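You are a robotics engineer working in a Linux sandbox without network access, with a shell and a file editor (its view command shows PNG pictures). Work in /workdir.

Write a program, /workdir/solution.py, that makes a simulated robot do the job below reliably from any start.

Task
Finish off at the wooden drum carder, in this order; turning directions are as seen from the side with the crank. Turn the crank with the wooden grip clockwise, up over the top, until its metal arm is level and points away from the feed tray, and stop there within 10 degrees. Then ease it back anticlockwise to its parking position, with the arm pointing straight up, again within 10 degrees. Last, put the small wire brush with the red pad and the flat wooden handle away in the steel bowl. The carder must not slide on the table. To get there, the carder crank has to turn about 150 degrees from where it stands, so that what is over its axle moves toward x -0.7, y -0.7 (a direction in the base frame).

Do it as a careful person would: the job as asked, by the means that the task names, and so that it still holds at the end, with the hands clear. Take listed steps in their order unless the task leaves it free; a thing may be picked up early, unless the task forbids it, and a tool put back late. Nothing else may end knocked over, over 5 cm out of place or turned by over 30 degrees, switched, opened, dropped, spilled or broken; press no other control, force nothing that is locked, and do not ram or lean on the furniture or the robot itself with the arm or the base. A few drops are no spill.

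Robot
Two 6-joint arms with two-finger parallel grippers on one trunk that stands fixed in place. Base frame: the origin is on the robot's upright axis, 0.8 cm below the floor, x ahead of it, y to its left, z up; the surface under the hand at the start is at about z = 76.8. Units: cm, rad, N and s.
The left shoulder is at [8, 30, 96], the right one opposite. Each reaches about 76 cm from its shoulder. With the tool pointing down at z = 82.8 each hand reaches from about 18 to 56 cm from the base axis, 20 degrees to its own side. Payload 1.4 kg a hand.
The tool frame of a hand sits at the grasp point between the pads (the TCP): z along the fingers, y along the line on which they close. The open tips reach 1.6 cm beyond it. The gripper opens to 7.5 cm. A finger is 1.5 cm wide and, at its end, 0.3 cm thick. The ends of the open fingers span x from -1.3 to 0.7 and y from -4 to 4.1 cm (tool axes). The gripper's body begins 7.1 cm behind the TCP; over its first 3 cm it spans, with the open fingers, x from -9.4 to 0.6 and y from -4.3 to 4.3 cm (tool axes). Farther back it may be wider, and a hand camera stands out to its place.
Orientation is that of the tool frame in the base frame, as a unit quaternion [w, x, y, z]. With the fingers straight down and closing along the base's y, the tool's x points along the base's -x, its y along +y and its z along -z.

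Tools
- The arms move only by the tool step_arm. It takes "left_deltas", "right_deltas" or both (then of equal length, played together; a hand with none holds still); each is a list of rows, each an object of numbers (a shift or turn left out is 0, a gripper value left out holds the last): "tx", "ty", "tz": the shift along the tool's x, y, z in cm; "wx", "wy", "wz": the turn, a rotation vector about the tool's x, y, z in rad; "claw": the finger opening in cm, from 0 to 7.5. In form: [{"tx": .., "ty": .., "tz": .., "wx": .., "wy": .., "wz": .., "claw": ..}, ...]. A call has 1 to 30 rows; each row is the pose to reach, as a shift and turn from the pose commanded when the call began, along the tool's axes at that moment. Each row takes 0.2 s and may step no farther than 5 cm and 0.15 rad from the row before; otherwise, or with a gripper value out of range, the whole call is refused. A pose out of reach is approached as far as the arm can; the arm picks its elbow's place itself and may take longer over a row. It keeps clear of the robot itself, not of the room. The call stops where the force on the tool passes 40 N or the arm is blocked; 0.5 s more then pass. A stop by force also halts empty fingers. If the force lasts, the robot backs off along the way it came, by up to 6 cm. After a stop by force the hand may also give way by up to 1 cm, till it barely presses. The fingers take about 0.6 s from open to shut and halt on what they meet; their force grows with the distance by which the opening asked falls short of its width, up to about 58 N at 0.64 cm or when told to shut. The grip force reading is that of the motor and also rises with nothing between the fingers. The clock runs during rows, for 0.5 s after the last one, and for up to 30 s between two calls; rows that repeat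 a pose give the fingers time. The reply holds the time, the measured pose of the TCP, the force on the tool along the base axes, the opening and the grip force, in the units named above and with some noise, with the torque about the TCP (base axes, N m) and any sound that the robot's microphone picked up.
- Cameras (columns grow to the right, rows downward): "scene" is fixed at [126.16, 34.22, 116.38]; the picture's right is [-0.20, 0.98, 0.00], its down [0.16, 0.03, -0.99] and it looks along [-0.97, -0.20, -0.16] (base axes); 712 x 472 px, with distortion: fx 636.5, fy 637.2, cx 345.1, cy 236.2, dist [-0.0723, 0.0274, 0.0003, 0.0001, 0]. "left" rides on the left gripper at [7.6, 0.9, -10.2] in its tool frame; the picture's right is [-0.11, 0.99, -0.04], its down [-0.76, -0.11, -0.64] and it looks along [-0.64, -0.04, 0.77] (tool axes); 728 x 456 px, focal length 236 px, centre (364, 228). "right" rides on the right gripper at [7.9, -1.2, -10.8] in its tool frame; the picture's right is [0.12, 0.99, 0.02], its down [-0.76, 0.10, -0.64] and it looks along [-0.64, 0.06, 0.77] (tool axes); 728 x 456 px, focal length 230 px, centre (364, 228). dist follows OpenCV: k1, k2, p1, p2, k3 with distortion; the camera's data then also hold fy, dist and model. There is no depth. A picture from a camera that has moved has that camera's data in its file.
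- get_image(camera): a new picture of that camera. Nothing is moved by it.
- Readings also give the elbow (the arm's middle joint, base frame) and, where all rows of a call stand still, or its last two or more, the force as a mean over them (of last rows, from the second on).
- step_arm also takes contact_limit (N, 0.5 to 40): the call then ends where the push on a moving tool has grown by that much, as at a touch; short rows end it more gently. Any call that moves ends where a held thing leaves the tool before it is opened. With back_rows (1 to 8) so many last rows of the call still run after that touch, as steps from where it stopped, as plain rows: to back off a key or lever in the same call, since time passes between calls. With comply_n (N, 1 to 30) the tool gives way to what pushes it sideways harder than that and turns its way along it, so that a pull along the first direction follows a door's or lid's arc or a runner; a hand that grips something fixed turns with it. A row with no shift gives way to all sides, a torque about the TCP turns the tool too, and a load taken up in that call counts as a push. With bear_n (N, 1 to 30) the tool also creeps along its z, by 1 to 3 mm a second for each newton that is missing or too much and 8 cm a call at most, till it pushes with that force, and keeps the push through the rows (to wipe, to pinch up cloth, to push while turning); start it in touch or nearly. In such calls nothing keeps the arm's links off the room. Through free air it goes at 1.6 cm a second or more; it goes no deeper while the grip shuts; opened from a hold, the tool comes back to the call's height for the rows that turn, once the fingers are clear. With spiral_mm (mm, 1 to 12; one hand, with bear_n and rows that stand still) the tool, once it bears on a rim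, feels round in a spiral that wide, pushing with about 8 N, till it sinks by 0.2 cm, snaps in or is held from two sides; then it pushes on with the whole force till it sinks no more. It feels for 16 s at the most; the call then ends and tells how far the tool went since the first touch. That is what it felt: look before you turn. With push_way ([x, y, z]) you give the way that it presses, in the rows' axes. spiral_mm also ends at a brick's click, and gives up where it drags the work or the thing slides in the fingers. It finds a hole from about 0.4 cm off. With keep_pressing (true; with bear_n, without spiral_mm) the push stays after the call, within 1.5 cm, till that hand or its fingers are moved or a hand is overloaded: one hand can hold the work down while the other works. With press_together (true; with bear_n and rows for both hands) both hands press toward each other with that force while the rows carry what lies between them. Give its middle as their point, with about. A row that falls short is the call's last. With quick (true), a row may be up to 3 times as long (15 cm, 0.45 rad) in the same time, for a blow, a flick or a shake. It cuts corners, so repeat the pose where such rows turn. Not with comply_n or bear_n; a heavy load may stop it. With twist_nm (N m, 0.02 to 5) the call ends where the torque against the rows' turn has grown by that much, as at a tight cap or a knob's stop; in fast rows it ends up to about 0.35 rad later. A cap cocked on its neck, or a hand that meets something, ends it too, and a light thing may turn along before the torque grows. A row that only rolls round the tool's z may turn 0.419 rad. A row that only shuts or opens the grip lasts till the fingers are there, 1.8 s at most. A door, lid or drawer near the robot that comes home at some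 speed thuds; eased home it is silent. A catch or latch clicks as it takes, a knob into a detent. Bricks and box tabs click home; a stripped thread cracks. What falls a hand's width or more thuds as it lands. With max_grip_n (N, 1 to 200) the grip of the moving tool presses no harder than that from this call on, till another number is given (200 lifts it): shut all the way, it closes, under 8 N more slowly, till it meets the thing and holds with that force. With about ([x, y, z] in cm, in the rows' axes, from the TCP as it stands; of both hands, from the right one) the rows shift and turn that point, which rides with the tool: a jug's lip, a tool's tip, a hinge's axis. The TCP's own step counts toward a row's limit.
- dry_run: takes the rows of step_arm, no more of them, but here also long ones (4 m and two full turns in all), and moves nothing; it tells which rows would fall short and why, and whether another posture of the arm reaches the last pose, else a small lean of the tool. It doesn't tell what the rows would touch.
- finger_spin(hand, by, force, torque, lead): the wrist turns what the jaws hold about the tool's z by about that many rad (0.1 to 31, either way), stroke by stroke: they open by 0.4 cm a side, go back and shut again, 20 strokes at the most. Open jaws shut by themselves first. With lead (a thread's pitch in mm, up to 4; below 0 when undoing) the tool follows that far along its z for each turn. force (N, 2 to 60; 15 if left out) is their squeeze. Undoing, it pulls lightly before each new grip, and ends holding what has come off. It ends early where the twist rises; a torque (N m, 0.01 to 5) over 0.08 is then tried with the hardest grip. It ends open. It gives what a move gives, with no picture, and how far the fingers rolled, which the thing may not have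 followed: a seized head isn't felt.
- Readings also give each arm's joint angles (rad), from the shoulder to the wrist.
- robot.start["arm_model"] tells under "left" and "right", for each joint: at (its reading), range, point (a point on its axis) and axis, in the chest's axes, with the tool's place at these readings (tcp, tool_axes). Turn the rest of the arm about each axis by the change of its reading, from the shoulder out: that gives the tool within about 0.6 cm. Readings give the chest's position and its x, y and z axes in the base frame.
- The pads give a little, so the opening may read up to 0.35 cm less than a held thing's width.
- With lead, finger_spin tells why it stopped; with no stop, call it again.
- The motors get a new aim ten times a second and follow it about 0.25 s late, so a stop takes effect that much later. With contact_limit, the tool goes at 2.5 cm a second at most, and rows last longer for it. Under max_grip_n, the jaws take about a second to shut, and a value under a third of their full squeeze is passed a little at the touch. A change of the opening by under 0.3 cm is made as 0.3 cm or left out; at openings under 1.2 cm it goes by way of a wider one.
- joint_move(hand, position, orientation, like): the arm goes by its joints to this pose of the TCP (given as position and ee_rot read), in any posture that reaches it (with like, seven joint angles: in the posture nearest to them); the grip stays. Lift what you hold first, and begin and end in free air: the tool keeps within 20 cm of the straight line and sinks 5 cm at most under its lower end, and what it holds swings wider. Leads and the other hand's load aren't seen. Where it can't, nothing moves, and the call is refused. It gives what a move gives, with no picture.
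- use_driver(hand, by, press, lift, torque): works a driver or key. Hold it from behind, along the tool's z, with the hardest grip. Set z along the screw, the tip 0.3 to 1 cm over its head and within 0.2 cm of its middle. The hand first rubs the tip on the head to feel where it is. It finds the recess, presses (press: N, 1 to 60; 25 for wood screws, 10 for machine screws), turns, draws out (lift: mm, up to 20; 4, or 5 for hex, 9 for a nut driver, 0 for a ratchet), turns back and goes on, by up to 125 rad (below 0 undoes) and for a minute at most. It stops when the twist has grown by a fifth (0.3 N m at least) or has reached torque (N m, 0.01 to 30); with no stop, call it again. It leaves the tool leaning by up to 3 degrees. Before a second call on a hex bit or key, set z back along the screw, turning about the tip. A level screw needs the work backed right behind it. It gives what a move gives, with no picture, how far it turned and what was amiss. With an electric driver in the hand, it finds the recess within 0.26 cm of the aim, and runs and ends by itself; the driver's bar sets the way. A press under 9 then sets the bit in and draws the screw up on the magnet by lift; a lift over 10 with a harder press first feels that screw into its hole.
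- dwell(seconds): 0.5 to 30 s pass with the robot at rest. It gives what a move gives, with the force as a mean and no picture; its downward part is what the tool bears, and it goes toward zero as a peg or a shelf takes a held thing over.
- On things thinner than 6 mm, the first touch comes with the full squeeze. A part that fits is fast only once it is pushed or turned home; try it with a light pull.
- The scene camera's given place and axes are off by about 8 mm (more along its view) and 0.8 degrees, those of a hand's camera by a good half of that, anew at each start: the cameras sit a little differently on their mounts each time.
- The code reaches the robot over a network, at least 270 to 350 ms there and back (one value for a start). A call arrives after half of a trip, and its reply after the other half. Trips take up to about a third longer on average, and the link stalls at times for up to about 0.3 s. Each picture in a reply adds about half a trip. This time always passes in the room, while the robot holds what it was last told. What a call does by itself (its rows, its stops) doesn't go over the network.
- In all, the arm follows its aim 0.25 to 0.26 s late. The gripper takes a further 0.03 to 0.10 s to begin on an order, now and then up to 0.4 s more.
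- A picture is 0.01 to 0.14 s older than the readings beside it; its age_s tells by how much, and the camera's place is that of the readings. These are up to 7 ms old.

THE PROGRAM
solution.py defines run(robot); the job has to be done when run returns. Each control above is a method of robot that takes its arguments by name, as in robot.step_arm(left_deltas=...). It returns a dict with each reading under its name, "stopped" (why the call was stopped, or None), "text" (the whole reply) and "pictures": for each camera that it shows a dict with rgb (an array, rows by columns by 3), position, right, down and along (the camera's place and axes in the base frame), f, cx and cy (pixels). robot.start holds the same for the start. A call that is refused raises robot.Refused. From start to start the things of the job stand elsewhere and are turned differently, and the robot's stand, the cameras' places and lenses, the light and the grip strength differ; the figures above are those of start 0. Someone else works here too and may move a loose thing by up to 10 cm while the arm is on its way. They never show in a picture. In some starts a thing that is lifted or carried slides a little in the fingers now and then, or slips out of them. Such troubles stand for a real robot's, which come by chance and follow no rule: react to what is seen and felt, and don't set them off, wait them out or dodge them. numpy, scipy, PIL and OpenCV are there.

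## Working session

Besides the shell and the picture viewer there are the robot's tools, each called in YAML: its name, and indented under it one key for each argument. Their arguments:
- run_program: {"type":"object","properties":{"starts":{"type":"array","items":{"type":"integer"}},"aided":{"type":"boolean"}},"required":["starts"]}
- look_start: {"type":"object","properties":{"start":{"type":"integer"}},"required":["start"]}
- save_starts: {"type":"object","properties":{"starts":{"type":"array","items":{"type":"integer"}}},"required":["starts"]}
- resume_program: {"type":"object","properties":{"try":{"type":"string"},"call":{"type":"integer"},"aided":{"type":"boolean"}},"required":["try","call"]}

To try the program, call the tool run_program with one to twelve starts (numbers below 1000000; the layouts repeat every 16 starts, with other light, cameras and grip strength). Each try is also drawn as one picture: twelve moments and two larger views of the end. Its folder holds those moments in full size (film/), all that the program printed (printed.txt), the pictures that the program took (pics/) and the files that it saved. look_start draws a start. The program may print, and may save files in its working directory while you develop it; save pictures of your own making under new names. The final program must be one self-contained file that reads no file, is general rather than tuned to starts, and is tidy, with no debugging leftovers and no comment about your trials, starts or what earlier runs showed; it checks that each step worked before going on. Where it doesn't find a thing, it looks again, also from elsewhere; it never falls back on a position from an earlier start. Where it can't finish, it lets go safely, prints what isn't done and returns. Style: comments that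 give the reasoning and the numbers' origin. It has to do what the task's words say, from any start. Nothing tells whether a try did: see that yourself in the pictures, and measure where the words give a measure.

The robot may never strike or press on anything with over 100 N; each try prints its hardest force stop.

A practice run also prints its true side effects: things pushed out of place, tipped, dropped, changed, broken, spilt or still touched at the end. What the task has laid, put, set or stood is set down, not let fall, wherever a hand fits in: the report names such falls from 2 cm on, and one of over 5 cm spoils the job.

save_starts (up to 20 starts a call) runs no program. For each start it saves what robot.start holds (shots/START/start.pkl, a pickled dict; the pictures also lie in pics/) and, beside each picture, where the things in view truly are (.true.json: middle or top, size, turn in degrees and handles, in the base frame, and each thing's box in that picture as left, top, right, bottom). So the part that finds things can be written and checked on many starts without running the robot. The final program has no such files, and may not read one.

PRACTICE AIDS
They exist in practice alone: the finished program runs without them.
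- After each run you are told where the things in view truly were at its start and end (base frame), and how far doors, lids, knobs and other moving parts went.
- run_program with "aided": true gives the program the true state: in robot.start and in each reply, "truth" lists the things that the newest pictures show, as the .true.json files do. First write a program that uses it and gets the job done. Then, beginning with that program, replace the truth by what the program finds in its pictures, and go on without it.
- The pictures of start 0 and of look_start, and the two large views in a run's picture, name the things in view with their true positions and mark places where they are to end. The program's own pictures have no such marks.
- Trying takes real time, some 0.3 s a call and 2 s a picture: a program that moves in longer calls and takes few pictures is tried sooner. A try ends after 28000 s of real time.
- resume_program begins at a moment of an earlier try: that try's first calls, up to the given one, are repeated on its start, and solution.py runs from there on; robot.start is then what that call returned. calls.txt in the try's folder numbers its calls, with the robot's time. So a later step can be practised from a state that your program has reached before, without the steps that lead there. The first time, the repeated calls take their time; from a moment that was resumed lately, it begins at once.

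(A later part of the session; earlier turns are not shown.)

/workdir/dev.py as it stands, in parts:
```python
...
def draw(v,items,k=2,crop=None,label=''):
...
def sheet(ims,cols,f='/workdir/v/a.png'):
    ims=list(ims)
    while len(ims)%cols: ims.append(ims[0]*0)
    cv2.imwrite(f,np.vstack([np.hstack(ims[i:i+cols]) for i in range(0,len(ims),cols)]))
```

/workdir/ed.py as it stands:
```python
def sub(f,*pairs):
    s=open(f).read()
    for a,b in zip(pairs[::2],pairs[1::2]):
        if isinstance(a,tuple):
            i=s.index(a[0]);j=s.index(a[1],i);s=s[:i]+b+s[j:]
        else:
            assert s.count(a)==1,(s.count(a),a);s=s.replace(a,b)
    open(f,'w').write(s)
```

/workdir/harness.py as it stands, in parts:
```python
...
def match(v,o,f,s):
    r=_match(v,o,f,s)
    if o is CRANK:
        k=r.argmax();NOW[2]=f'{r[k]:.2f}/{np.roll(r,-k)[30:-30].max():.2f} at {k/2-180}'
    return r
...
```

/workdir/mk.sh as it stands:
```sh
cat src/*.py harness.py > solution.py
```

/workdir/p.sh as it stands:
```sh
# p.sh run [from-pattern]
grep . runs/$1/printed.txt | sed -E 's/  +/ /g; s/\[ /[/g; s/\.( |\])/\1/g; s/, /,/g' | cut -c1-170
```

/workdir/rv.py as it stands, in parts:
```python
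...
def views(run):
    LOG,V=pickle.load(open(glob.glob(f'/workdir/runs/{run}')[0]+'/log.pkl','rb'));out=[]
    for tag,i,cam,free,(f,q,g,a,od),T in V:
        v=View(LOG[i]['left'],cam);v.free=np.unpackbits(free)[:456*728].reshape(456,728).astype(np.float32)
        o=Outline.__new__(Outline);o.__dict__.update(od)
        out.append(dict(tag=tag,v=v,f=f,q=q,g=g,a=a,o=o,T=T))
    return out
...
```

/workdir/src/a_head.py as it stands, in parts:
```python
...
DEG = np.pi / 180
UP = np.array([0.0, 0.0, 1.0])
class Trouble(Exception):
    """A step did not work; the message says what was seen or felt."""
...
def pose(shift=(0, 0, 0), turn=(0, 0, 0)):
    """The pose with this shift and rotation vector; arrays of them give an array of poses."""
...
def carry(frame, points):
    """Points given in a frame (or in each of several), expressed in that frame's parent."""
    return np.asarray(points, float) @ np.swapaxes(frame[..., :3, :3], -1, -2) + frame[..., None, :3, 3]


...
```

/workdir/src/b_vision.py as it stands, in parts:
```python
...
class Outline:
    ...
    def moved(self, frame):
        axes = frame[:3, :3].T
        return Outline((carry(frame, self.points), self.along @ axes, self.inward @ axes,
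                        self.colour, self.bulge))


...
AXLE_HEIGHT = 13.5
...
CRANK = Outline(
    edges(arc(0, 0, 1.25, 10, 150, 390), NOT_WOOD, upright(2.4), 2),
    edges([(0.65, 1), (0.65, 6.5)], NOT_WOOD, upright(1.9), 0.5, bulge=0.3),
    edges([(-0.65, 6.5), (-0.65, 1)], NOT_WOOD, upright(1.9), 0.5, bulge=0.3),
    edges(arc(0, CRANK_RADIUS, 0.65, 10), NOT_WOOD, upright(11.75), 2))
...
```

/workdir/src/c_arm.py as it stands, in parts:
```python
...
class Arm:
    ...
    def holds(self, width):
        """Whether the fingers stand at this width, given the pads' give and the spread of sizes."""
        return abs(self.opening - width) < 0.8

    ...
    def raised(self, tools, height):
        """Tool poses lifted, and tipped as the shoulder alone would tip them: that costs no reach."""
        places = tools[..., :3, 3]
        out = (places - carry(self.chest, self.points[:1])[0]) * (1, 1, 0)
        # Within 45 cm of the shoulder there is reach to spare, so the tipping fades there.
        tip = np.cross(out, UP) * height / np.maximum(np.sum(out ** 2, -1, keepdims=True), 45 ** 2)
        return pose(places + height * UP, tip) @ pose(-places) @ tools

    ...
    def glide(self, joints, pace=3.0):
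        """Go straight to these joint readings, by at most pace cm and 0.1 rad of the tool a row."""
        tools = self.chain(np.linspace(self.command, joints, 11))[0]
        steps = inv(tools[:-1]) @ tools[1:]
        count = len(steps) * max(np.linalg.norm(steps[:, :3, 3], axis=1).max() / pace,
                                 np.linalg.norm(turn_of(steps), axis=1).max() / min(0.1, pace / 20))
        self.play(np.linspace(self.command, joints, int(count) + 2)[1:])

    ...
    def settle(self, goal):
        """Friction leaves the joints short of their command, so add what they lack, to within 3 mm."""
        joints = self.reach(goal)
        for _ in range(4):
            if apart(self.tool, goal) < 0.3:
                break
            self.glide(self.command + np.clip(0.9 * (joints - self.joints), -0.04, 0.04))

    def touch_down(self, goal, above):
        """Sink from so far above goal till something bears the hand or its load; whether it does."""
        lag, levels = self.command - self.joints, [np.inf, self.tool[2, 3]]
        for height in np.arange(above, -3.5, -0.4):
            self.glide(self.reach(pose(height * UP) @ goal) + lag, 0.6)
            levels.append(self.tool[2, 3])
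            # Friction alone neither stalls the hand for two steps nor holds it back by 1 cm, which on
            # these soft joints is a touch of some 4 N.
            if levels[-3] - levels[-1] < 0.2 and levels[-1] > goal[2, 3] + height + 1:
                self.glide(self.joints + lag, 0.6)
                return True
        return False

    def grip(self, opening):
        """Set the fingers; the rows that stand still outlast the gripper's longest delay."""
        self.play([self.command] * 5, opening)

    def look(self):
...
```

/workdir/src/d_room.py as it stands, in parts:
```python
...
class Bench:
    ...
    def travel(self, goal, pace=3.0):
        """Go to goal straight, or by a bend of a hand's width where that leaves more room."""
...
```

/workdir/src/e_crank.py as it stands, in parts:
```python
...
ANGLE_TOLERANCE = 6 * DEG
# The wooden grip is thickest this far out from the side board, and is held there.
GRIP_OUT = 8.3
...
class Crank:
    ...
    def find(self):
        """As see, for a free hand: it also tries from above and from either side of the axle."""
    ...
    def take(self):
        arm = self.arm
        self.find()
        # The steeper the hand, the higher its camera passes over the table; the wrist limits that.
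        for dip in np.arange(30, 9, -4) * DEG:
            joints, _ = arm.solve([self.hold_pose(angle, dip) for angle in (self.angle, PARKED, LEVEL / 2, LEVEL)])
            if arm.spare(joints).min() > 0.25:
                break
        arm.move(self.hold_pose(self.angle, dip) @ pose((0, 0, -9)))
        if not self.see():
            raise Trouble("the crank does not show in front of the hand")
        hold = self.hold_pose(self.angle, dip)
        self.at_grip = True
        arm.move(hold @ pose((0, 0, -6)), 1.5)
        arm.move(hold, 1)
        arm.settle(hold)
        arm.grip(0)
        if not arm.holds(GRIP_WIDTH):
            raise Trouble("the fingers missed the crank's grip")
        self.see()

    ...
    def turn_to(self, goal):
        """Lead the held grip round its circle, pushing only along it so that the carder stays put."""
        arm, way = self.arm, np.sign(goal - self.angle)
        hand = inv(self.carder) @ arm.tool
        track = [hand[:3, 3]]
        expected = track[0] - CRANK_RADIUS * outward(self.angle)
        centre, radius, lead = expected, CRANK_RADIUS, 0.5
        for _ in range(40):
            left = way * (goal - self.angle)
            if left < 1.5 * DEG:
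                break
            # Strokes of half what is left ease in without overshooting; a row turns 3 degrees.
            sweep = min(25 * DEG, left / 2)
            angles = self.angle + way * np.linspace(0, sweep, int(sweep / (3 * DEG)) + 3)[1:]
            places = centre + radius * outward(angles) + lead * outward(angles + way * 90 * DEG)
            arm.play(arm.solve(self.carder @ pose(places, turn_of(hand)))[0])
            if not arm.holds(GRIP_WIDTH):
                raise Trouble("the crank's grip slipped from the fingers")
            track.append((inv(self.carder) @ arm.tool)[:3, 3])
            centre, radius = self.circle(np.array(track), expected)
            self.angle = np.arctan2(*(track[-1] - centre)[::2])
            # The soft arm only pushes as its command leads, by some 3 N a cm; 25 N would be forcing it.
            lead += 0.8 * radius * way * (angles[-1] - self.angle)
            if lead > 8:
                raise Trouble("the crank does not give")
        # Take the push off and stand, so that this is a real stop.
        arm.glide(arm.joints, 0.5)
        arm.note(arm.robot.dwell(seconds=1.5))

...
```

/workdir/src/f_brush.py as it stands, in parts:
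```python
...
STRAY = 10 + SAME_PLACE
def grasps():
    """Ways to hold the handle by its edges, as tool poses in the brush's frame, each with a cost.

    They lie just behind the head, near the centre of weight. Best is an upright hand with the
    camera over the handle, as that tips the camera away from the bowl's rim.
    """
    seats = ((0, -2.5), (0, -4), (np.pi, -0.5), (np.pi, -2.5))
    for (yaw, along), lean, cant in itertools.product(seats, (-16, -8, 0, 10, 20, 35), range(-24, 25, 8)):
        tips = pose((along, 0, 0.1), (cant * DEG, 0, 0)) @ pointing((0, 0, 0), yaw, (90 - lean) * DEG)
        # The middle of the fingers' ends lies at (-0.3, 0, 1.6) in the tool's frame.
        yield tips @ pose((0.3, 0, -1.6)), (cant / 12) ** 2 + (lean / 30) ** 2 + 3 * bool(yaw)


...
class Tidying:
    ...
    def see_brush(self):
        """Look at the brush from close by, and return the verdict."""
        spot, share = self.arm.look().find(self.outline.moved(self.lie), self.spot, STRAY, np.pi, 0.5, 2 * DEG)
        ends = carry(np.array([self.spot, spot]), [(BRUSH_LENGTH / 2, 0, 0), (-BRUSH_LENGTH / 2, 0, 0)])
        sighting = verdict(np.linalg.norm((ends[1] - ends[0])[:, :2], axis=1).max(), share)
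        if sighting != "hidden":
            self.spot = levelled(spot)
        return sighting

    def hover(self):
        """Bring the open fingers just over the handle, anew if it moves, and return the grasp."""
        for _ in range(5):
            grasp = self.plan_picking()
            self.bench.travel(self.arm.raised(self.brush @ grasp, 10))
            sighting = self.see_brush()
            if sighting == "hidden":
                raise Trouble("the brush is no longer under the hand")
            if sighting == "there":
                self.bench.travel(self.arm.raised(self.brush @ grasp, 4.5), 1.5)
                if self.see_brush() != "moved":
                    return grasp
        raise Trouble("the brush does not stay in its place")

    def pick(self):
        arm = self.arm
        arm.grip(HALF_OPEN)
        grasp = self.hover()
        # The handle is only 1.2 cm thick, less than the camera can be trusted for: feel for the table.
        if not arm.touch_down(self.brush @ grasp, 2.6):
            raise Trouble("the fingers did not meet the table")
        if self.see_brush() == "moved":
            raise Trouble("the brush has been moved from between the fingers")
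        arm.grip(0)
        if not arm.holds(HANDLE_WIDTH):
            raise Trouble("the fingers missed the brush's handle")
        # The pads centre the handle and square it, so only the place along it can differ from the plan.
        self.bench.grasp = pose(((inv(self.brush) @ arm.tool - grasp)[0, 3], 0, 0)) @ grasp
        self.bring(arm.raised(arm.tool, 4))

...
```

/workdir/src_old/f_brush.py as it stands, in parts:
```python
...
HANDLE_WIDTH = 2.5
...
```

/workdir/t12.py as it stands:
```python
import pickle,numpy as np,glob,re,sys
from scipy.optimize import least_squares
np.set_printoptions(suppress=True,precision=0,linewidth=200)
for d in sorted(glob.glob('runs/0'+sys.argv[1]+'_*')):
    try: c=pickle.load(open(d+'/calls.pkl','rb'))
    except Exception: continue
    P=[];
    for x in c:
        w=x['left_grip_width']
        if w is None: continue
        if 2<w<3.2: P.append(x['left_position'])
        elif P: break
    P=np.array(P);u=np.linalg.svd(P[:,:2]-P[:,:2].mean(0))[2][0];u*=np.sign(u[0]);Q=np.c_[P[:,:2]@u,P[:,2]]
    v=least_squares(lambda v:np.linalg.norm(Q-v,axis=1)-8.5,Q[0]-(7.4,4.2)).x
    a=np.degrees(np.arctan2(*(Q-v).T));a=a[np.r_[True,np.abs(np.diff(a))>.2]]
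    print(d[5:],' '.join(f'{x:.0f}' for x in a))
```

View /workdir/runs/010_start39/film.png

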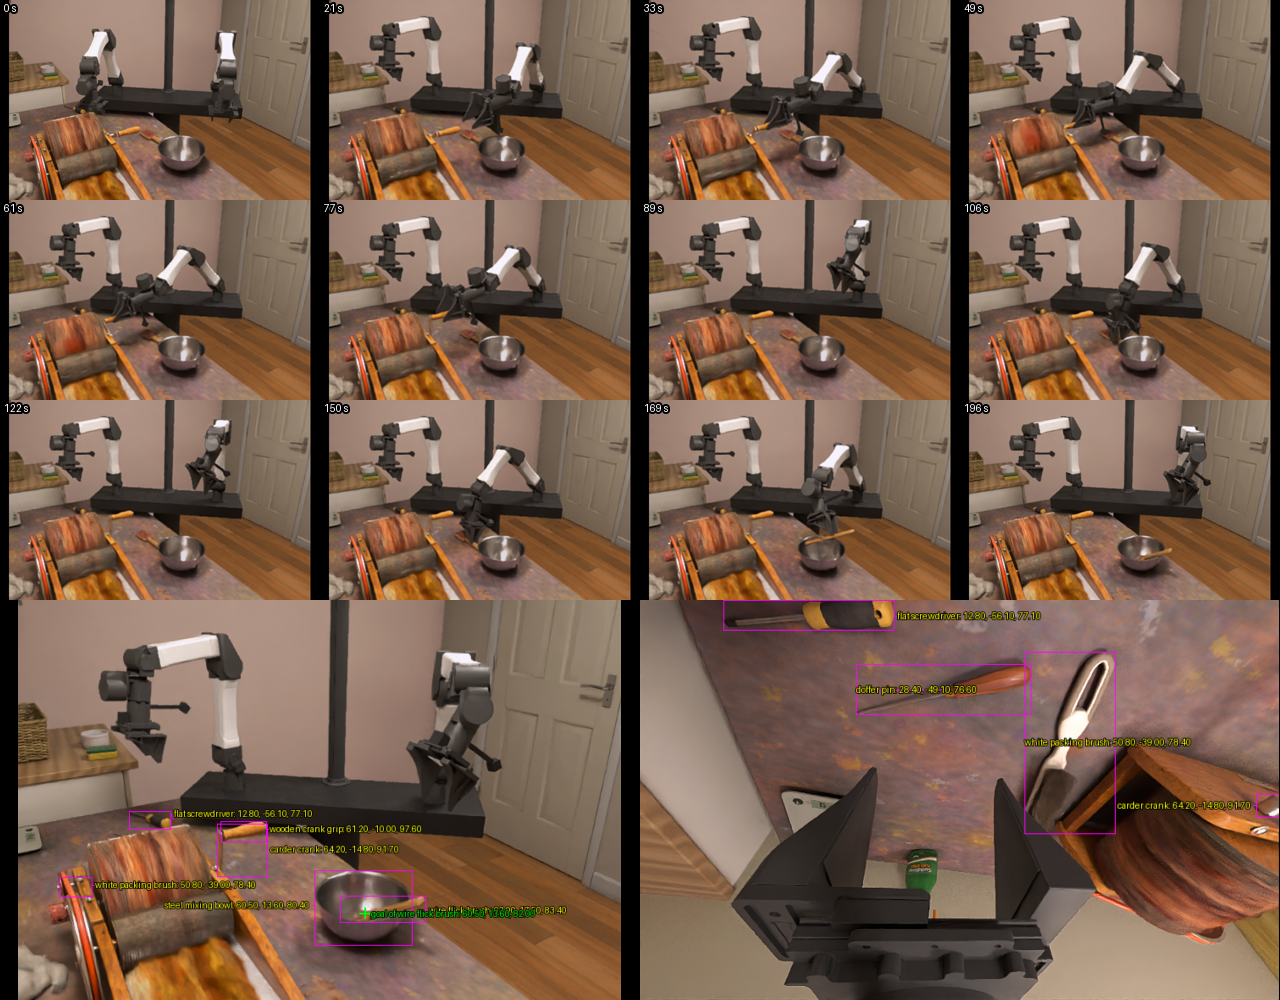

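```bash
cd /workdir && export OMP_NUM_THREADS=1 && python3 - <<'E'
from ed import sub
sub('src/e_crank.py',
"        for _ in range(40):\n            left","        for _ in range(50):\n            left",
("            # Strokes of half what is left","            angles = self.angle"),
'''            # A stroke takes a third of what is left, so even one that runs on does not overshoot.
            sweep = min(20 * DEG, left / 3)
''',
"            angles = self.angle + way * np.linspace(0, sweep, int(sweep / (3 * DEG)) + 3)[1:]\n",
"            angles = self.angle + way * np.linspace(0, sweep, int(sweep / TURN_PER_ROW) + 3)[1:]\n",
("            # The soft arm only pushes as","            if lead > 8"),
'''            # The soft arm only pushes as its command leads, by some 3 N a cm; 25 N would be forcing it.
            # The lead follows the stroke's shortfall, and is shed more readily than it is built up.
            shortfall = radius * way * (angles[-1] - self.angle)
            lead += shortfall - 0.2 * abs(shortfall)
''',
"# The wooden grip is thickest","# 15 degrees a second: slow enough that the drum stops with the hand.\nTURN_PER_ROW = 3 * DEG\n# The wooden grip is thickest")
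sub('src/c_arm.py',
"                self.glide(self.joints + lag, 0.6)\n","",
'''        """Sink from so far above goal till something bears the hand or its load; whether it does."""
''','''        """Sink from so far above goal till something bears the hand or its load; whether it does."""
''')
sub('src/f_brush.py',
"range(-24, 25, 8)):","range(-24, 25, 6)):",
"(cant / 12) ** 2 + (lean","(cant / 8) ** 2 + (lean",
'''    They lie just behind the head, near the centre of weight. Best is an upright hand with the
    camera over the handle, as that tips the camera away from the bowl's rim.
''','''    They lie just behind the head, near the centre of weight. A canted hand gets one finger less far
    down the handle's edge. Over the handle the camera tips away from the bowl's rim, so that is best.
''',
("        spot, share = self.arm.look().find(self.outline","        ends = carry("),
'''        view, outline = self.arm.look(), self.outline.moved(self.lie)
        near = view.find(outline, self.spot, 2, 5 * DEG, 0.5, 2 * DEG)
        anywhere = view.find(outline, self.spot, STRAY, np.pi, 0.5, 2 * DEG)
        # With the pad in the hand's shadow the handle also fits end for end, so the old place has a lead.
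        spot, share = anywhere if anywhere[1] > near[1] + 0.15 else near
''',
"self.bench.travel(self.arm.raised(self.brush @ grasp, 4.5), 1.5)\n                if self.see_brush() != \"moved\":\n",
"self.bench.travel(pose(4 * UP) @ self.brush @ grasp, 1.5)\n                if self.see_brush() != \"moved\":\n                    self.arm.settle(pose(3.6 * UP) @ self.brush @ grasp)\n",
"arm.touch_down(self.brush @ grasp, 2.6)","arm.touch_down(self.brush @ grasp, 2.8)",
"        arm.grip(0)\n        if not arm.holds(HANDLE_WIDTH):\n            raise Trouble(\"the fingers missed the brush",
"        # Shutting in two goes lets the hand, still pressing lightly, sink as deep as it can.\n        arm.grip(HANDLE_WIDTH + 0.8)\n        arm.grip(0)\n        if not arm.holds(HANDLE_WIDTH):\n            raise Trouble(\"the fingers missed the brush")
E
sh mk.sh; grep -n "def touch_down" -A14 src/c_arm.py
```

```text
133:    def touch_down(self, goal, above):
134-        """Sink from so far above goal till something bears the hand or its load; whether it does."""
135-        lag, levels = self.command - self.joints, [np.inf, self.tool[2, 3]]
136-        for height in np.arange(above, -3.5, -0.4):
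137-            self.glide(self.reach(pose(height * UP) @ goal) + lag, 0.6)
138-            levels.append(self.tool[2, 3])
139-            # Friction alone neither stalls the hand for two steps nor holds it back by 1 cm, which on
140-            # these soft joints is a touch of some 4 N.
141-            if levels[-3] - levels[-1] < 0.2 and levels[-1] > goal[2, 3] + height + 1:
142-                return True
143-        return False
144-
145-    def grip(self, opening):
146-        """Set the fingers; the rows that stand still outlast the gripper's longest delay."""
147-        self.play([self.command] * 5, opening)
```

```bash
cd /workdir && python3 - <<'E'
from ed import sub
sub('src/f_brush.py',"pose(4 * UP)","pose(4.3 * UP)","pose(3.6 * UP)","pose(4.3 * UP)")
E
sh mk.sh
```

```text
(no output)
```

run_program:
  starts: [39,47,56,50,46,13]
  aided: true

```text
start 39: the program ran to its end; ended at 168 s after 96 calls; force stops 0; side effects: none; picture: runs/011_start39/film.png
truly, at the start (base frame, cm): carder crank middle [65.7, -13.6, 90.5], turned to -100.0 degrees (shut 0.0, open 360.0); wire flick brush middle [41.3, 0.5, 77.0], turned -131.0 degrees; steel mixing bowl middle [60.5, 13.7, 80.4], turned -130.0 degrees; doffer pin middle [28.4, -49.1, 76.6], turned -111.0 degrees; white packing brush middle [50.8, -39.0, 78.4], turned -39.0 degrees; carding drum middle [73.0, -25.8, 89.2], turned to -100.0 degrees (shut 0.0, open 360.0); wooden crank grip middle [66.1, -6.0, 93.4], turned to -0.0 degrees (shut 0.0, open 360.0); idler pulley middle [74.4, -42.6, 89.2], turned to 95.9 degrees (shut 0.0, open 360.0); flat screwdriver middle [12.8, -56.1, 77.1], turned -119.0 degrees
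truly, at the end (base frame, cm): carder crank middle [63.9, -15.1, 91.8], turned to -38.4 degrees (shut 0.0, open 360.0); wire flick brush middle [62.9, 17.8, 83.5], turned -122.0 degrees; steel mixing bowl middle [60.5, 13.6, 80.4], turned -130.0 degrees; doffer pin middle [28.4, -49.1, 76.6], turned -111.0 degrees; flat screwdriver middle [12.8, -56.1, 77.1], turned -119.0 degrees; white packing brush middle [50.8, -39.0, 78.4], turned -39.0 degrees; wooden crank grip middle [60.2, -10.8, 97.7], turned to -64.3 degrees (shut 0.0, open 360.0)
truly, parts that move: carder crank turns from 0 (shut) to 360 (open) degrees: -100 at the start, -100.8 to 49.2 on the way, -38.4 at the end; carding drum turns from 0 (shut) to 360 (open) degrees: -100 at the start, -100.8 to 49.2 on the way, -38.4 at the end; wooden crank grip turns from 0 (shut) to 360 (open) degrees: -0 at the start, -151 to -0 on the way, -64.3 at the end; idler pulley turns from 0 (shut) to 360 (open) degrees: 95.9 at the start, -47.2 to 96.7 on the way, 36.8 at the end; small carding roller turns from 0 (shut) to 360 (open) degrees: 26.8 at the start, -13.2 to 27 on the way, 10.3 at the end

start 47: the program ran to its end; ended at 197 s after 106 calls; force stops 0; side effects: none; picture: runs/011_start47/film.png
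truly, at the start (base frame, cm): carder crank middle [67.5, -5.0, 90.8], turned to -100.0 degrees (shut 0.0, open 360.0); wire flick brush middle [42.3, 3.6, 77.4], turned -122.0 degrees; steel mixing bowl middle [58.9, 19.4, 80.7], turned -126.0 degrees; doffer pin middle [38.7, -40.0, 77.0], turned -21.0 degrees; white packing brush middle [55.0, -33.2, 78.8], turned -42.0 degrees; flat screwdriver middle [21.2, -55.0, 77.7], turned -91.0 degrees; wooden crank grip middle [66.7, 2.6, 93.8], turned to -0.0 degrees (shut 0.0, open 360.0); carding drum middle [76.6, -15.9, 89.5], turned to -100.0 degrees (shut 0.0, open 360.0)
truly, at the end (base frame, cm): carder crank middle [66.0, -6.7, 92.1], turned to -39.1 degrees (shut 0.0, open 360.0); wire flick brush middle [60.0, 15.5, 83.8], turned 104.0 degrees; steel mixing bowl middle [58.9, 20.0, 80.7], turned -133.0 degrees; flat screwdriver middle [21.2, -55.0, 77.7], turned -91.0 degrees; doffer pin middle [38.7, -40.0, 77.0], turned -21.0 degrees; wooden crank grip middle [61.7, -3.0, 98.1], turned to -64.5 degrees (shut 0.0, open 360.0); sponge middle [7.1, -81.4, 91.5]; white packing brush middle [55.0, -33.2, 78.8], turned -42.0 degrees
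truly, parts that move: carder crank turns from 0 (shut) to 360 (open) degrees: -100 at the start, -100.8 to 48.4 on the way, -39.1 at the end; wooden crank grip turns from 0 (shut) to 360 (open) degrees: -0 at the start, -151.1 to -0 on the way, -64.5 at the end; carding drum turns from 0 (shut) to 360 (open) degrees: -100 at the start, -100.8 to 48.4 on the way, -39.1 at the end; small carding roller turns from 0 (shut) to 360 (open) degrees: 26.8 at the start, -13 to 27 on the way, 10.5 at the end

start 56: the program ran to its end; ended at 247 s after 140 calls; force stops 0; side effects: none; picture: runs/011_start56/film.png
truly, at the start (base frame, cm): carder crank middle [58.2, -26.5, 90.5], turned to -100.0 degrees (shut 0.0, open 360.0); wire flick brush middle [34.4, -14.0, 77.1], turned -136.0 degrees; steel mixing bowl middle [51.6, 1.0, 80.4], turned -149.0 degrees; wooden crank grip middle [58.6, -18.8, 93.5], turned to -0.0 degrees (shut 0.0, open 360.0); carding drum middle [65.5, -38.7, 89.2], turned to -100.0 degrees (shut 0.0, open 360.0); white packing brush middle [42.8, -52.4, 78.5], turned -42.0 degrees; doffer pin middle [20.7, -57.2, 76.7], turned -55.0 degrees; drum carder middle [76.8, -30.6, 87.5], turned -141.0 degrees; idler pulley middle [66.9, -55.5, 89.2], turned to 95.9 degrees (shut 0.0, open 360.0); small carding roller middle [80.0, -32.1, 90.3], turned to 26.8 degrees (shut 0.0, open 360.0)
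truly, at the end (base frame, cm): carder crank middle [56.5, -27.9, 91.8], turned to -40.7 degrees (shut 0.0, open 360.0); wire flick brush middle [49.7, -3.6, 83.6], turned 65.0 degrees; steel mixing bowl middle [51.5, 0.9, 80.4], turned -148.0 degrees; doffer pin middle [20.7, -57.2, 76.7], turned -55.0 degrees; white packing brush middle [42.8, -52.4, 78.5], turned -42.0 degrees; wooden crank grip middle [53.0, -23.4, 97.7], turned to -62.0 degrees (shut 0.0, open 360.0); flat screwdriver middle [4.9, -72.4, 77.3], turned -87.0 degrees; carding drum middle [65.4, -38.7, 89.3], turned to -40.7 degrees (shut 0.0, open 360.0)
truly, parts that move: carder crank turns from 0 (shut) to 360 (open) degrees: -100 at the start, -100.6 to 49.4 on the way, -40.7 at the end; wooden crank grip turns from 0 (shut) to 360 (open) degrees: -0 at the start, -151.1 to -0 on the way, -62 at the end; carding drum turns from 0 (shut) to 360 (open) degrees: -100 at the start, -100.6 to 49.4 on the way, -40.7 at the end; idler pulley turns from 0 (shut) to 360 (open) degrees: 95.9 at the start, -47.4 to 96.5 on the way, 39 at the end; small carding roller turns from 0 (shut) to 360 (open) degrees: 26.8 at the start, -13.3 to 27 on the way, 10.9 at the end

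start 50: the program ran to its end; ended at 188 s after 112 calls; force stops 0; side effects: none; picture: runs/011_start50/film.png
truly, at the start (base frame, cm): carder crank middle [67.7, -11.3, 90.7], turned to -100.0 degrees (shut 0.0, open 360.0); wire flick brush middle [43.0, 1.4, 77.3], turned -119.0 degrees; steel mixing bowl middle [60.6, 14.6, 80.6], turned -155.0 degrees; doffer pin middle [38.7, -45.4, 76.8], turned 0.0 degrees; white packing brush middle [54.3, -38.6, 78.7], turned -70.0 degrees; carding drum middle [75.5, -23.2, 89.4], turned to -100.0 degrees (shut 0.0, open 360.0); wooden crank grip middle [67.8, -3.6, 93.7], turned to -0.0 degrees (shut 0.0, open 360.0); flat screwdriver middle [15.2, -62.2, 77.6], turned -117.0 degrees
truly, at the end (base frame, cm): carder crank middle [66.0, -12.8, 92.0], turned to -39.4 degrees (shut 0.0, open 360.0); wire flick brush middle [61.7, 18.9, 83.7], turned -106.0 degrees; steel mixing bowl middle [60.4, 14.4, 80.6], turned -154.0 degrees; doffer pin middle [38.7, -45.4, 76.8], turned 0.0 degrees; flat screwdriver middle [15.2, -62.2, 77.6], turned -117.0 degrees; wooden crank grip middle [62.2, -8.6, 97.9], turned to -64.6 degrees (shut 0.0, open 360.0); white packing brush middle [54.3, -38.6, 78.7], turned -70.0 degrees; sponge middle [-0.8, -80.5, 91.4]
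truly, parts that move: carder crank turns from 0 (shut) to 360 (open) degrees: -100 at the start, -100 to 48.8 on the way, -39.4 at the end; carding drum turns from 0 (shut) to 360 (open) degrees: -100 at the start, -100 to 48.8 on the way, -39.4 at the end; wooden crank grip turns from 0 (shut) to 360 (open) degrees: -0 at the start, -150.8 to -0 on the way, -64.6 at the end; small carding roller turns from 0 (shut) to 360 (open) degrees: 26.8 at the start, -13.1 to 26.8 on the way, 10.6 at the end

start 46: the program ran to its end; ended at 187 s after 111 calls; force stops 0; side effects: none; picture: runs/011_start46/film.png
truly, at the start (base frame, cm): carder crank middle [62.5, -16.2, 91.7], turned to -100.0 degrees (shut 0.0, open 360.0); wire flick brush middle [38.0, -5.4, 78.3], turned -148.0 degrees; steel mixing bowl middle [55.2, 10.8, 81.6], turned -144.0 degrees; white packing brush middle [50.0, -43.9, 79.7], turned -24.0 degrees; doffer pin middle [39.3, -54.6, 77.8], turned -7.0 degrees; carding drum middle [71.1, -27.6, 90.4], turned to -100.0 degrees (shut 0.0, open 360.0); wooden crank grip middle [62.1, -8.6, 94.7], turned to -0.0 degrees (shut 0.0, open 360.0); idler pulley middle [74.4, -44.1, 90.4], turned to 95.9 degrees (shut 0.0, open 360.0); drum carder middle [81.5, -18.3, 88.7], turned -134.0 degrees
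truly, at the end (base frame, cm): carder crank middle [61.0, -17.9, 93.0], turned to -39.0 degrees (shut 0.0, open 360.0); wire flick brush middle [57.3, 14.6, 84.7], turned -120.0 degrees; steel mixing bowl middle [55.2, 10.5, 81.6], turned -141.0 degrees; doffer pin middle [39.3, -54.6, 77.8], turned -7.0 degrees; wooden crank grip middle [56.8, -14.0, 98.9], turned to -63.5 degrees (shut 0.0, open 360.0); white packing brush middle [50.0, -43.9, 79.7], turned -24.0 degrees; flat screwdriver middle [17.9, -73.6, 78.6], turned -85.0 degrees
truly, parts that move: carder crank turns from 0 (shut) to 360 (open) degrees: -100 at the start, -100.2 to 49.1 on the way, -39 at the end; carding drum turns from 0 (shut) to 360 (open) degrees: -100 at the start, -100.2 to 49.1 on the way, -39 at the end; wooden crank grip turns from 0 (shut) to 360 (open) degrees: -0 at the start, -150.2 to -0 on the way, -63.5 at the end; idler pulley turns from 0 (shut) to 360 (open) degrees: 95.9 at the start, -47.1 to 96.1 on the way, 37.5 at the end; small carding roller turns from 0 (shut) to 360 (open) degrees: 26.8 at the start, -13.2 to 26.9 on the way, 10.5 at the end

start 13: the program ran to its end; ended at 183 s after 104 calls; force stops 0; side effects: none; picture: runs/011_start13/film.png
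truly, at the start (base frame, cm): carder crank middle [61.6, -9.0, 91.7], turned to -100.0 degrees (shut 0.0, open 360.0); wire flick brush middle [36.6, -1.0, 78.2], turned -146.0 degrees; steel mixing bowl middle [52.1, 15.6, 81.6], turned -137.0 degrees; doffer pin middle [35.9, -52.5, 77.7], turned -92.0 degrees; white packing brush middle [50.8, -39.0, 79.7], turned -65.0 degrees; carding drum middle [71.3, -19.4, 90.4], turned to -100.0 degrees (shut 0.0, open 360.0); wooden crank grip middle [60.3, -1.5, 94.6], turned to -0.0 degrees (shut 0.0, open 360.0); flat screwdriver middle [23.4, -62.6, 78.4], turned -74.0 degrees
truly, at the end (base frame, cm): carder crank middle [60.1, -10.9, 93.0], turned to -38.1 degrees (shut 0.0, open 360.0); wire flick brush middle [54.9, 19.3, 84.7], turned -121.0 degrees; steel mixing bowl middle [52.1, 15.4, 81.6], turned -137.0 degrees; doffer pin middle [35.9, -52.5, 77.7], turned -92.0 degrees; flat screwdriver middle [23.4, -62.6, 78.4], turned -74.0 degrees; white packing brush middle [50.8, -39.0, 79.7], turned -65.0 degrees; wooden crank grip middle [55.6, -7.5, 98.9], turned to -64.3 degrees (shut 0.0, open 360.0)
truly, parts that move: carder crank turns from 0 (shut) to 360 (open) degrees: -100 at the start, -100.7 to 49.4 on the way, -38.1 at the end; carding drum turns from 0 (shut) to 360 (open) degrees: -100 at the start, -100.7 to 49.4 on the way, -38.1 at the end; wooden crank grip turns from 0 (shut) to 360 (open) degrees: -0 at the start, -150.2 to -0 on the way, -64.3 at the end; small carding roller turns from 0 (shut) to 360 (open) degrees: 26.8 at the start, -13.3 to 27 on the way, 10.2 at the end
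```

```bash
cd /workdir && python3 su.py 011; python3 t12.py 11; for s in 39 47 56 50 46 13; do sh p.sh 011_start$s | grep -E "plan_pick|touch_down|grip (0|3)" | tail -n +2| cut -c1-130; done
```

```text
011_start13 first_sight 91 | find_89 88 | see 87 83 74 74 71 69 79 | bowl search 81 83 | brush search 85 81 | brush 89 83 73 | bowl 74 30 26 79
   crank .54/.27(+.5) .59/.22(-.5) .62/.31(-.7) .58/.27(-1.1) .60/.27(-.6) .62/.21(-.1) .64/.23(+.4) piv 1 1 1 5 5 9 touch T-0.16 T0.82  [ 0. 0.04 0.31 1.99 0.93 -3.24]
011_start39 first_sight 90 | find_90 87 | see 88 72 72 68 69 45 61 | bowl search 69 73 | brush search 85 78 | brush 85 82 70 | bowl 89 48 36 73
   crank .51/.27(+.5) .64/.21(+.5) .56/.26(-1.8) .58/.21(+.7) .56/.23(+.2) .26/.09(+8.1) .62/.27(+.1) piv 4 6 6 8 8 8 touch T0.8 T1.36  [-0. 0.08 -0.25 -3.26 -0.24 -0.38]
      c92 MOVED brush [63.1, 17.3, 84.0] [62.9, 17.8, 83.5]
011_start46 first_sight 91 | find_89 89 | see 89 84 83 74 75 73 84 | bowl search 78 82 | brush search 76 83 | brush 77 73 73 | bowl 78 74 76 77
   crank .50/.26(+1.0) .60/.22(+.0) .61/.31(-.2) .60/.32(-1.9) .60/.33(-1.9) .63/.22(-.2) .63/.24(+.0) piv -1 1 3 3 3 4 touch T-0.1 T0.52  [-0. 0.18 0.6 2.33 1.25 0.04]
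      c107 MOVED brush [57.5, 14.1, 85.1] [57.3, 14.6, 84.7]
011_start47 first_sight 89 | find_90 83 | see 83 80 75 80 80 61 71 | bowl search 76 76 | brush search 85 60 | brush 82 82 68 | bowl 89 66 74 71
   crank .56/.32(+.5) .71/.31(+.0) .66/.35(-.3) .66/.32(-2.1) .65/.29(-2.1) .67/.28(-1.3) .73/.32(+.4) piv 3 4 -0 -0 1 1 touch T1.28 T1.99  [ 0. 0.21 -0.31 -4.39 0.53 1.19]
011_start50 first_sight 90 | find_89 85 | see 85 80 79 75 76 71 74 | bowl search 78 78 | brush search 89 89 | brush 83 75 70 59 0 | bowl 79 62 77 68
   crank .47/.22(+.0) .58/.20(+.5) .51/.24(-1.8) .54/.28(-2.2) .54/.29(-2.2) .55/.23(-1.1) .60/.24(-.4) piv 4 4 2 2 2 1 touch T0.86 T1.49  [-0. -0.02 0.22 2.08 1.25 4.36]
      c68 MOVED brush [43.0, 1.4, 77.3] [49.0, -0.5, 77.3]
      c108 MOVED brush [61.9, 17.8, 84.3] [61.6, 18.9, 83.7]
011_start56 first_sight 90 | find_90 84 | see 81 72 57 61 60 59 74 74 72 58 56 68 70 67 59 58 69 | bowl search 89 74 | brush search 84 88 | brush 83 74 59 | bowl 67 31 42 73
   crank .52/.25(+2.0) .51/.21(-.5) .50/.23(-.1) .57/.25(+1.4) .56/.24(+1.4) .39/.16(+3.8) .50/.23(-3.7) .53/.24(-3.2) .55/.27(-3.2) .35/.14(+3.6) .39/.16(+3.1) .55/.23(-3.4) .55/.24(-2.9) .54/.23(-3.4) .25/.09(+6.1) .29/.14(+5.8) .56/.24(-2.7) piv 8 8 -10 -10 -8 -6 touch T1.18 T0.09  [-0. 0.54 0.22 0.1 -0.95 0.08]
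      Backing off: the crank stands 7 degrees off.
      Backing off: the crank stands 7 degrees off.
011_start13 62 53 37 15 -10 -30 -51 -67 -75 -80 -84 -86 -88 -88 -89 -89 -79 -62 -42 -28 -16 -9 -4 -1 -1 -0 1 0 0
011_start39 61 48 29 10 -11 -32 -48 -61 -75 -82 -86 -87 -89 -89 -89 -81 -69 -54 -33 -15 -9 -4 -3 -1 0 -0 -1
011_start46 61 53 35 14 -11 -32 -51 -61 -72 -78 -83 -86 -87 -88 -89 -88 -80 -65 -47 -30 -17 -10 -4 -3 -1 0 -1 -0 0 1 1 3 2 1 1
011_start47 60 48 29 8 -13 -33 -49 -61 -73 -79 -83 -86 -87 -88 -88 -79 -65 -48 -30 -15 -10 -6 -4 -3 -2 -1 -2 -1 -1 -0 1 0 0
011_start50 60 47 28 7 -13 -35 -50 -60 -71 -77 -83 -85 -88 -89 -89 -80 -68 -52 -29 -16 -10 -5 -3 -1 0 0 -1 -0 -0 1 1 2 1 1
011_start56 62 52 34 16 -8 -25 -44 -60 -72 -80 -82 -85 -86 -87 -88 -88 -88 -88 -80 -63 -46 -31 -20 -11 -6 -3 -1 -1 -2
c54 plan_picking [-2.8 -0.2 1.7][180 0 174]
c68 touch_down True [0.06 -0.17 0.8 ] TRUE [41.3,0.5,77.0] -131.0 0 TRUE [60.5,13.7,80.4] -130.0 0
c70 grip 3.3 -> 3.29 TRUE [41.3,0.5,77.0] -131.0 0
c71 grip 0 -> 2.33 TRUE [41.1,0.6,77.2] -130.0 3
c91 touch_down True [0.27 0.08 1.36] TRUE [63.1,17.3,84.0] -117.0 40 TRUE [60.5,13.6,80.4] -130.0 0
c61 plan_picking [-2.8 -0.2 1.7][180 0 174]
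c74 touch_down True [0.26 -0.24 1.28] TRUE [42.3,3.6,77.4] -122.0 0 TRUE [58.9,19.4,80.7] -126.0 0
c76 grip 3.3 -> 3.31 TRUE [42.3,3.6,77.4] -122.0 0
c77 grip 0 -> 2.34 TRUE [42.1,3.7,77.5] -121.0 2
c101 touch_down True [0.28 -0.96 1.99] TRUE [60.0,15.5,83.9] 103.0 35 TRUE [59.0,19.9,80.8] -133.0 1
c63 grip 0 -> 2.6 TRUE [34.4,-14.0,77.1] -136.0 0
c78 grip 0 -> 2.6 TRUE [34.4,-14.0,77.1] -136.0 0
c94 plan_picking [-2.8 -0.3 1.7][-180 0 168]
c108 touch_down True [-0.15 0.09 1.18] TRUE [34.4,-14.0,77.1] -136.0 0 TRUE [51.6,1.0,80.4] -149.0 0
c110 grip 3.3 -> 3.27 TRUE [34.4,-14.0,77.1] -136.0 0
c111 grip 0 -> 2.35 TRUE [34.3,-13.8,77.4] -136.0 7
c135 touch_down True [0.19 -0.22 0.09] TRUE [49.4,-3.8,83.9] 61.0 36 TRUE [51.5,0.8,80.6] -148.0 3
c65 plan_picking [-2.8 0 1.7][180 0 180]
c69 plan_picking [-3.3 -0.1 1.5][178 20 174]
c83 touch_down True [0.16 -0.15 0.86] TRUE [49.0,-0.5,77.3] -119.0 0 TRUE [60.6,14.6,80.6] -155.0 0
c85 grip 3.3 -> 3.33 TRUE [49.0,-0.5,77.3] -119.0 0
c86 grip 0 -> 2.31 TRUE [48.8,-0.4,77.4] -118.0 4
c107 touch_down True [0.5 -0.12 1.49] TRUE [61.9,17.8,84.3] -104.0 32 TRUE [60.5,14.4,80.7] -154.0 2
c63 plan_picking [-2.8 0 1.7][180 0 180]
c79 touch_down True [0.15 -0.29 -0.1 ] TRUE [38.0,-5.4,78.3] -148.0 0 TRUE [55.2,10.8,81.6] -144.0 0
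c81 grip 3.3 -> 3.35 TRUE [38.0,-5.4,78.3] -148.0 0
c82 grip 0 -> 2.32 TRUE [38.1,-5.5,78.3] -148.0 0
c106 touch_down True [0.49 -0.09 0.52] TRUE [57.5,14.1,85.1] -118.0 36 TRUE [55.2,10.5,81.7] -141.0 1
c57 plan_picking [-2.8 0 1.7][180 0 180]
c73 touch_down True [0.13 -0.29 -0.16] TRUE [36.6,-1.0,78.2] -146.0 0 TRUE [52.1,15.6,81.6] -137.0 0
c75 grip 3.3 -> 3.33 TRUE [36.7,-1.2,78.2] -147.0 0
c76 grip 0 -> 2.32 TRUE [37.0,-1.6,78.2] -147.0 0
c99 touch_down True [0.25 0.23 0.82] TRUE [54.9,19.1,84.9] -121.0 39 TRUE [52.1,15.4,81.6] -137.0 0
```

```bash
cd /workdir && sh p.sh 011_start56 | sed -n '1,46p' | cut -c1-120; cat rv.py
```

```text
c5 #0 carder first_sight s20 q=0.90 vis=0.94 [0.8 -2.1 1.4][-1 -2 1] 
c5 #1 carder first_sight s20 q=0.90 vis=0.94 [0.8 -2.1 1.4][-1 -2 1] 
c7 #2 carder find_carder s4 q=0.90 vis=1.00 [-0.2 -1.4 1 ][-0 0 -1] 
c9 #3 carder find_carder s4 q=0.84 vis=0.93 [-0.7 -2 1.1][-0 -0 -2] 
c10 #4 carder see s3 q=0.81 vis=0.93 [-0.9 -2.2 1 ][-1 -0 -2] 
c10 see True 0.52/0.25 at 62.0 TRUE 60.0
c12 #5 carder see s3 q=0.72 vis=0.45 [-0.7 -1.5 1.4][-1 -0 -1] 
c12 see True 0.51/0.21 at 59.5 TRUE 60.0
c16 grip 0 -> 2.6 TRUE [34.4,-14.0,77.1] -136.0 0
c17 #6 carder see s3 q=0.57 vis=0.35 [-0.7 -1.6 1.3][-0 0 -1] 
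c17 see True 0.50/0.23 at 60.5 TRUE 60.6
c34 turn_to -90.2 TRUE -89.4 open 2.6 offs [-0 0.54 0.22 0.1 -0.95 0.08]
c35 #7 carder see s3 q=0.61 vis=0.34 [-0.8 -1.3 1.4][-1 0 -2] 
c35 see True 0.57/0.25 at -88.0 TRUE -89.4
c39 turn_to -88.6 TRUE -89.4 open 2.6 offs [-0 0.54 0.22 0.1 -0.95 0.08]
c40 #8 carder see s3 q=0.60 vis=0.34 [-0.8 -1.3 1.5][-1 0 -2] 
c40 see True 0.56/0.24 at -88.0 TRUE -89.4
Done: turning the crank level.
c51 turn_to -1.4 TRUE -3.8 open 2.6 offs [-0 0.54 0.22 0.1 -0.95 0.08]
c52 #9 carder see s3 q=0.59 vis=0.17 [-0.6 -1.1 1.4][2 -0 -0] 
c52 see True 0.39/0.16 at 0.0 TRUE -3.8
c54 grip 7.5 -> 7.47 TRUE [34.4,-14.0,77.1] -136.0 0
c56 #10 carder see s3 q=0.74 vis=0.35 [-0.4 -1.6 1.7][-1 0 -1] 
c56 see True 0.50/0.23 at -7.5 TRUE -3.8
Backing off: the crank stands 7 degrees off.
c57 #11 carder see s3 q=0.74 vis=0.35 [-0.4 -1.7 1.7][-1 0 -1] 
c57 see True 0.53/0.24 at -7.0 TRUE -3.8
c59 #12 carder see s3 q=0.72 vis=0.28 [-0.8 -1.7 1.7][-2 0 -1] 
c59 see True 0.55/0.27 at -7.0 TRUE -3.8
c63 grip 0 -> 2.6 TRUE [34.4,-14.0,77.1] -136.0 0
c64 #13 carder see s3 q=0.58 vis=0.16 [-0.9 -1 1.4][2 -0 -0] 
c64 see True 0.35/0.14 at 0.0 TRUE -3.6
c66 turn_to 0.0 TRUE -3.6 open 2.6 offs [-0 0.54 0.22 0.1 -0.95 0.08]
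c67 #14 carder see s3 q=0.56 vis=0.16 [-0.8 -1 1.4][1 -0 -0] 
c67 see True 0.39/0.16 at -0.5 TRUE -3.6
c69 grip 7.5 -> 7.5 TRUE [34.4,-14.0,77.1] -136.0 0
c71 #15 carder see s3 q=0.68 vis=0.29 [-0.4 -1.6 1.6][-2 0 -1] 
c71 see True 0.55/0.23 at -7.0 TRUE -3.6
Backing off: the crank stands 7 degrees off.
c72 #16 carder see s3 q=0.70 vis=0.29 [-0.4 -1.6 1.6][-1 0 -1] 
c72 see True 0.55/0.24 at -6.5 TRUE -3.6
c74 #17 carder see s3 q=0.67 vis=0.31 [-0.5 -1.7 1.7][-2 0 -1] 
c74 see True 0.54/0.23 at -7.0 TRUE -3.6
c78 grip 0 -> 2.6 TRUE [34.4,-14.0,77.1] -136.0 0
c79 #18 carder see s3 q=0.59 vis=0.15 [-1.1 -1.2 1.3][3 -0 -0] 
c79 see False 0.25/0.09 at 3.0 TRUE -3.1
from dev import *
def views(run):
    LOG,V=pickle.load(open(glob.glob(f'/workdir/runs/{run}')[0]+'/log.pkl','rb'));out=[]
    for tag,i,cam,free,(f,q,g,a,od),T in V:
        v=View(LOG[i]['left'],cam);v.free=np.unpackbits(free)[:456*728].reshape(456,728).astype(np.float32)
        o=Outline.__new__(Outline);o.__dict__.update(od)
        out.append(dict(tag=tag,v=v,f=f,q=q,g=g,a=a,o=o,T=T))
    return out
if __name__=='__main__':
    ims=[]
    for arg in sys.argv[1:]:
        run,ks=arg.split(':');V=views(run)
        for k in ks.split(','):
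            d=V[int(k)]
            ims.append(draw(d['v'],[(d['o'],d['f'])],1,label=f"{run} {k} {d['tag']} {d['q']:.2f}"))
    sheet(ims,2)
```

```bash
cd /workdir && export OMP_NUM_THREADS=1 && cat > rk.py <<'E'
from rv import *
ims=[]
for arg in sys.argv[1:]:
    run,ks=arg.split(':');V=views(run)
    for k in ks.split(','):
        d=V[int(k)];v=d['v'];an=np.arange(-180,180,.5)*DEG
        F=d['f']@pose((0,0,AXLE_HEIGHT),np.outer(an,(0,1,0)));s=v.match(CRANK,F,2);j=s.argmax()
        ims.append(draw(v,[(d['o'],d['f']),(CRANK,F[j])],1,label=f"{run} {k} {d['q']:.2f} {an[j]/DEG:.1f} true {-40-d['T']['carder crank']['now']:.1f}"))
sheet(ims,2)
E
python3 rk.py 011_start56:4,9,10,12 011_start39:9,10
```

```text
(no output)
```

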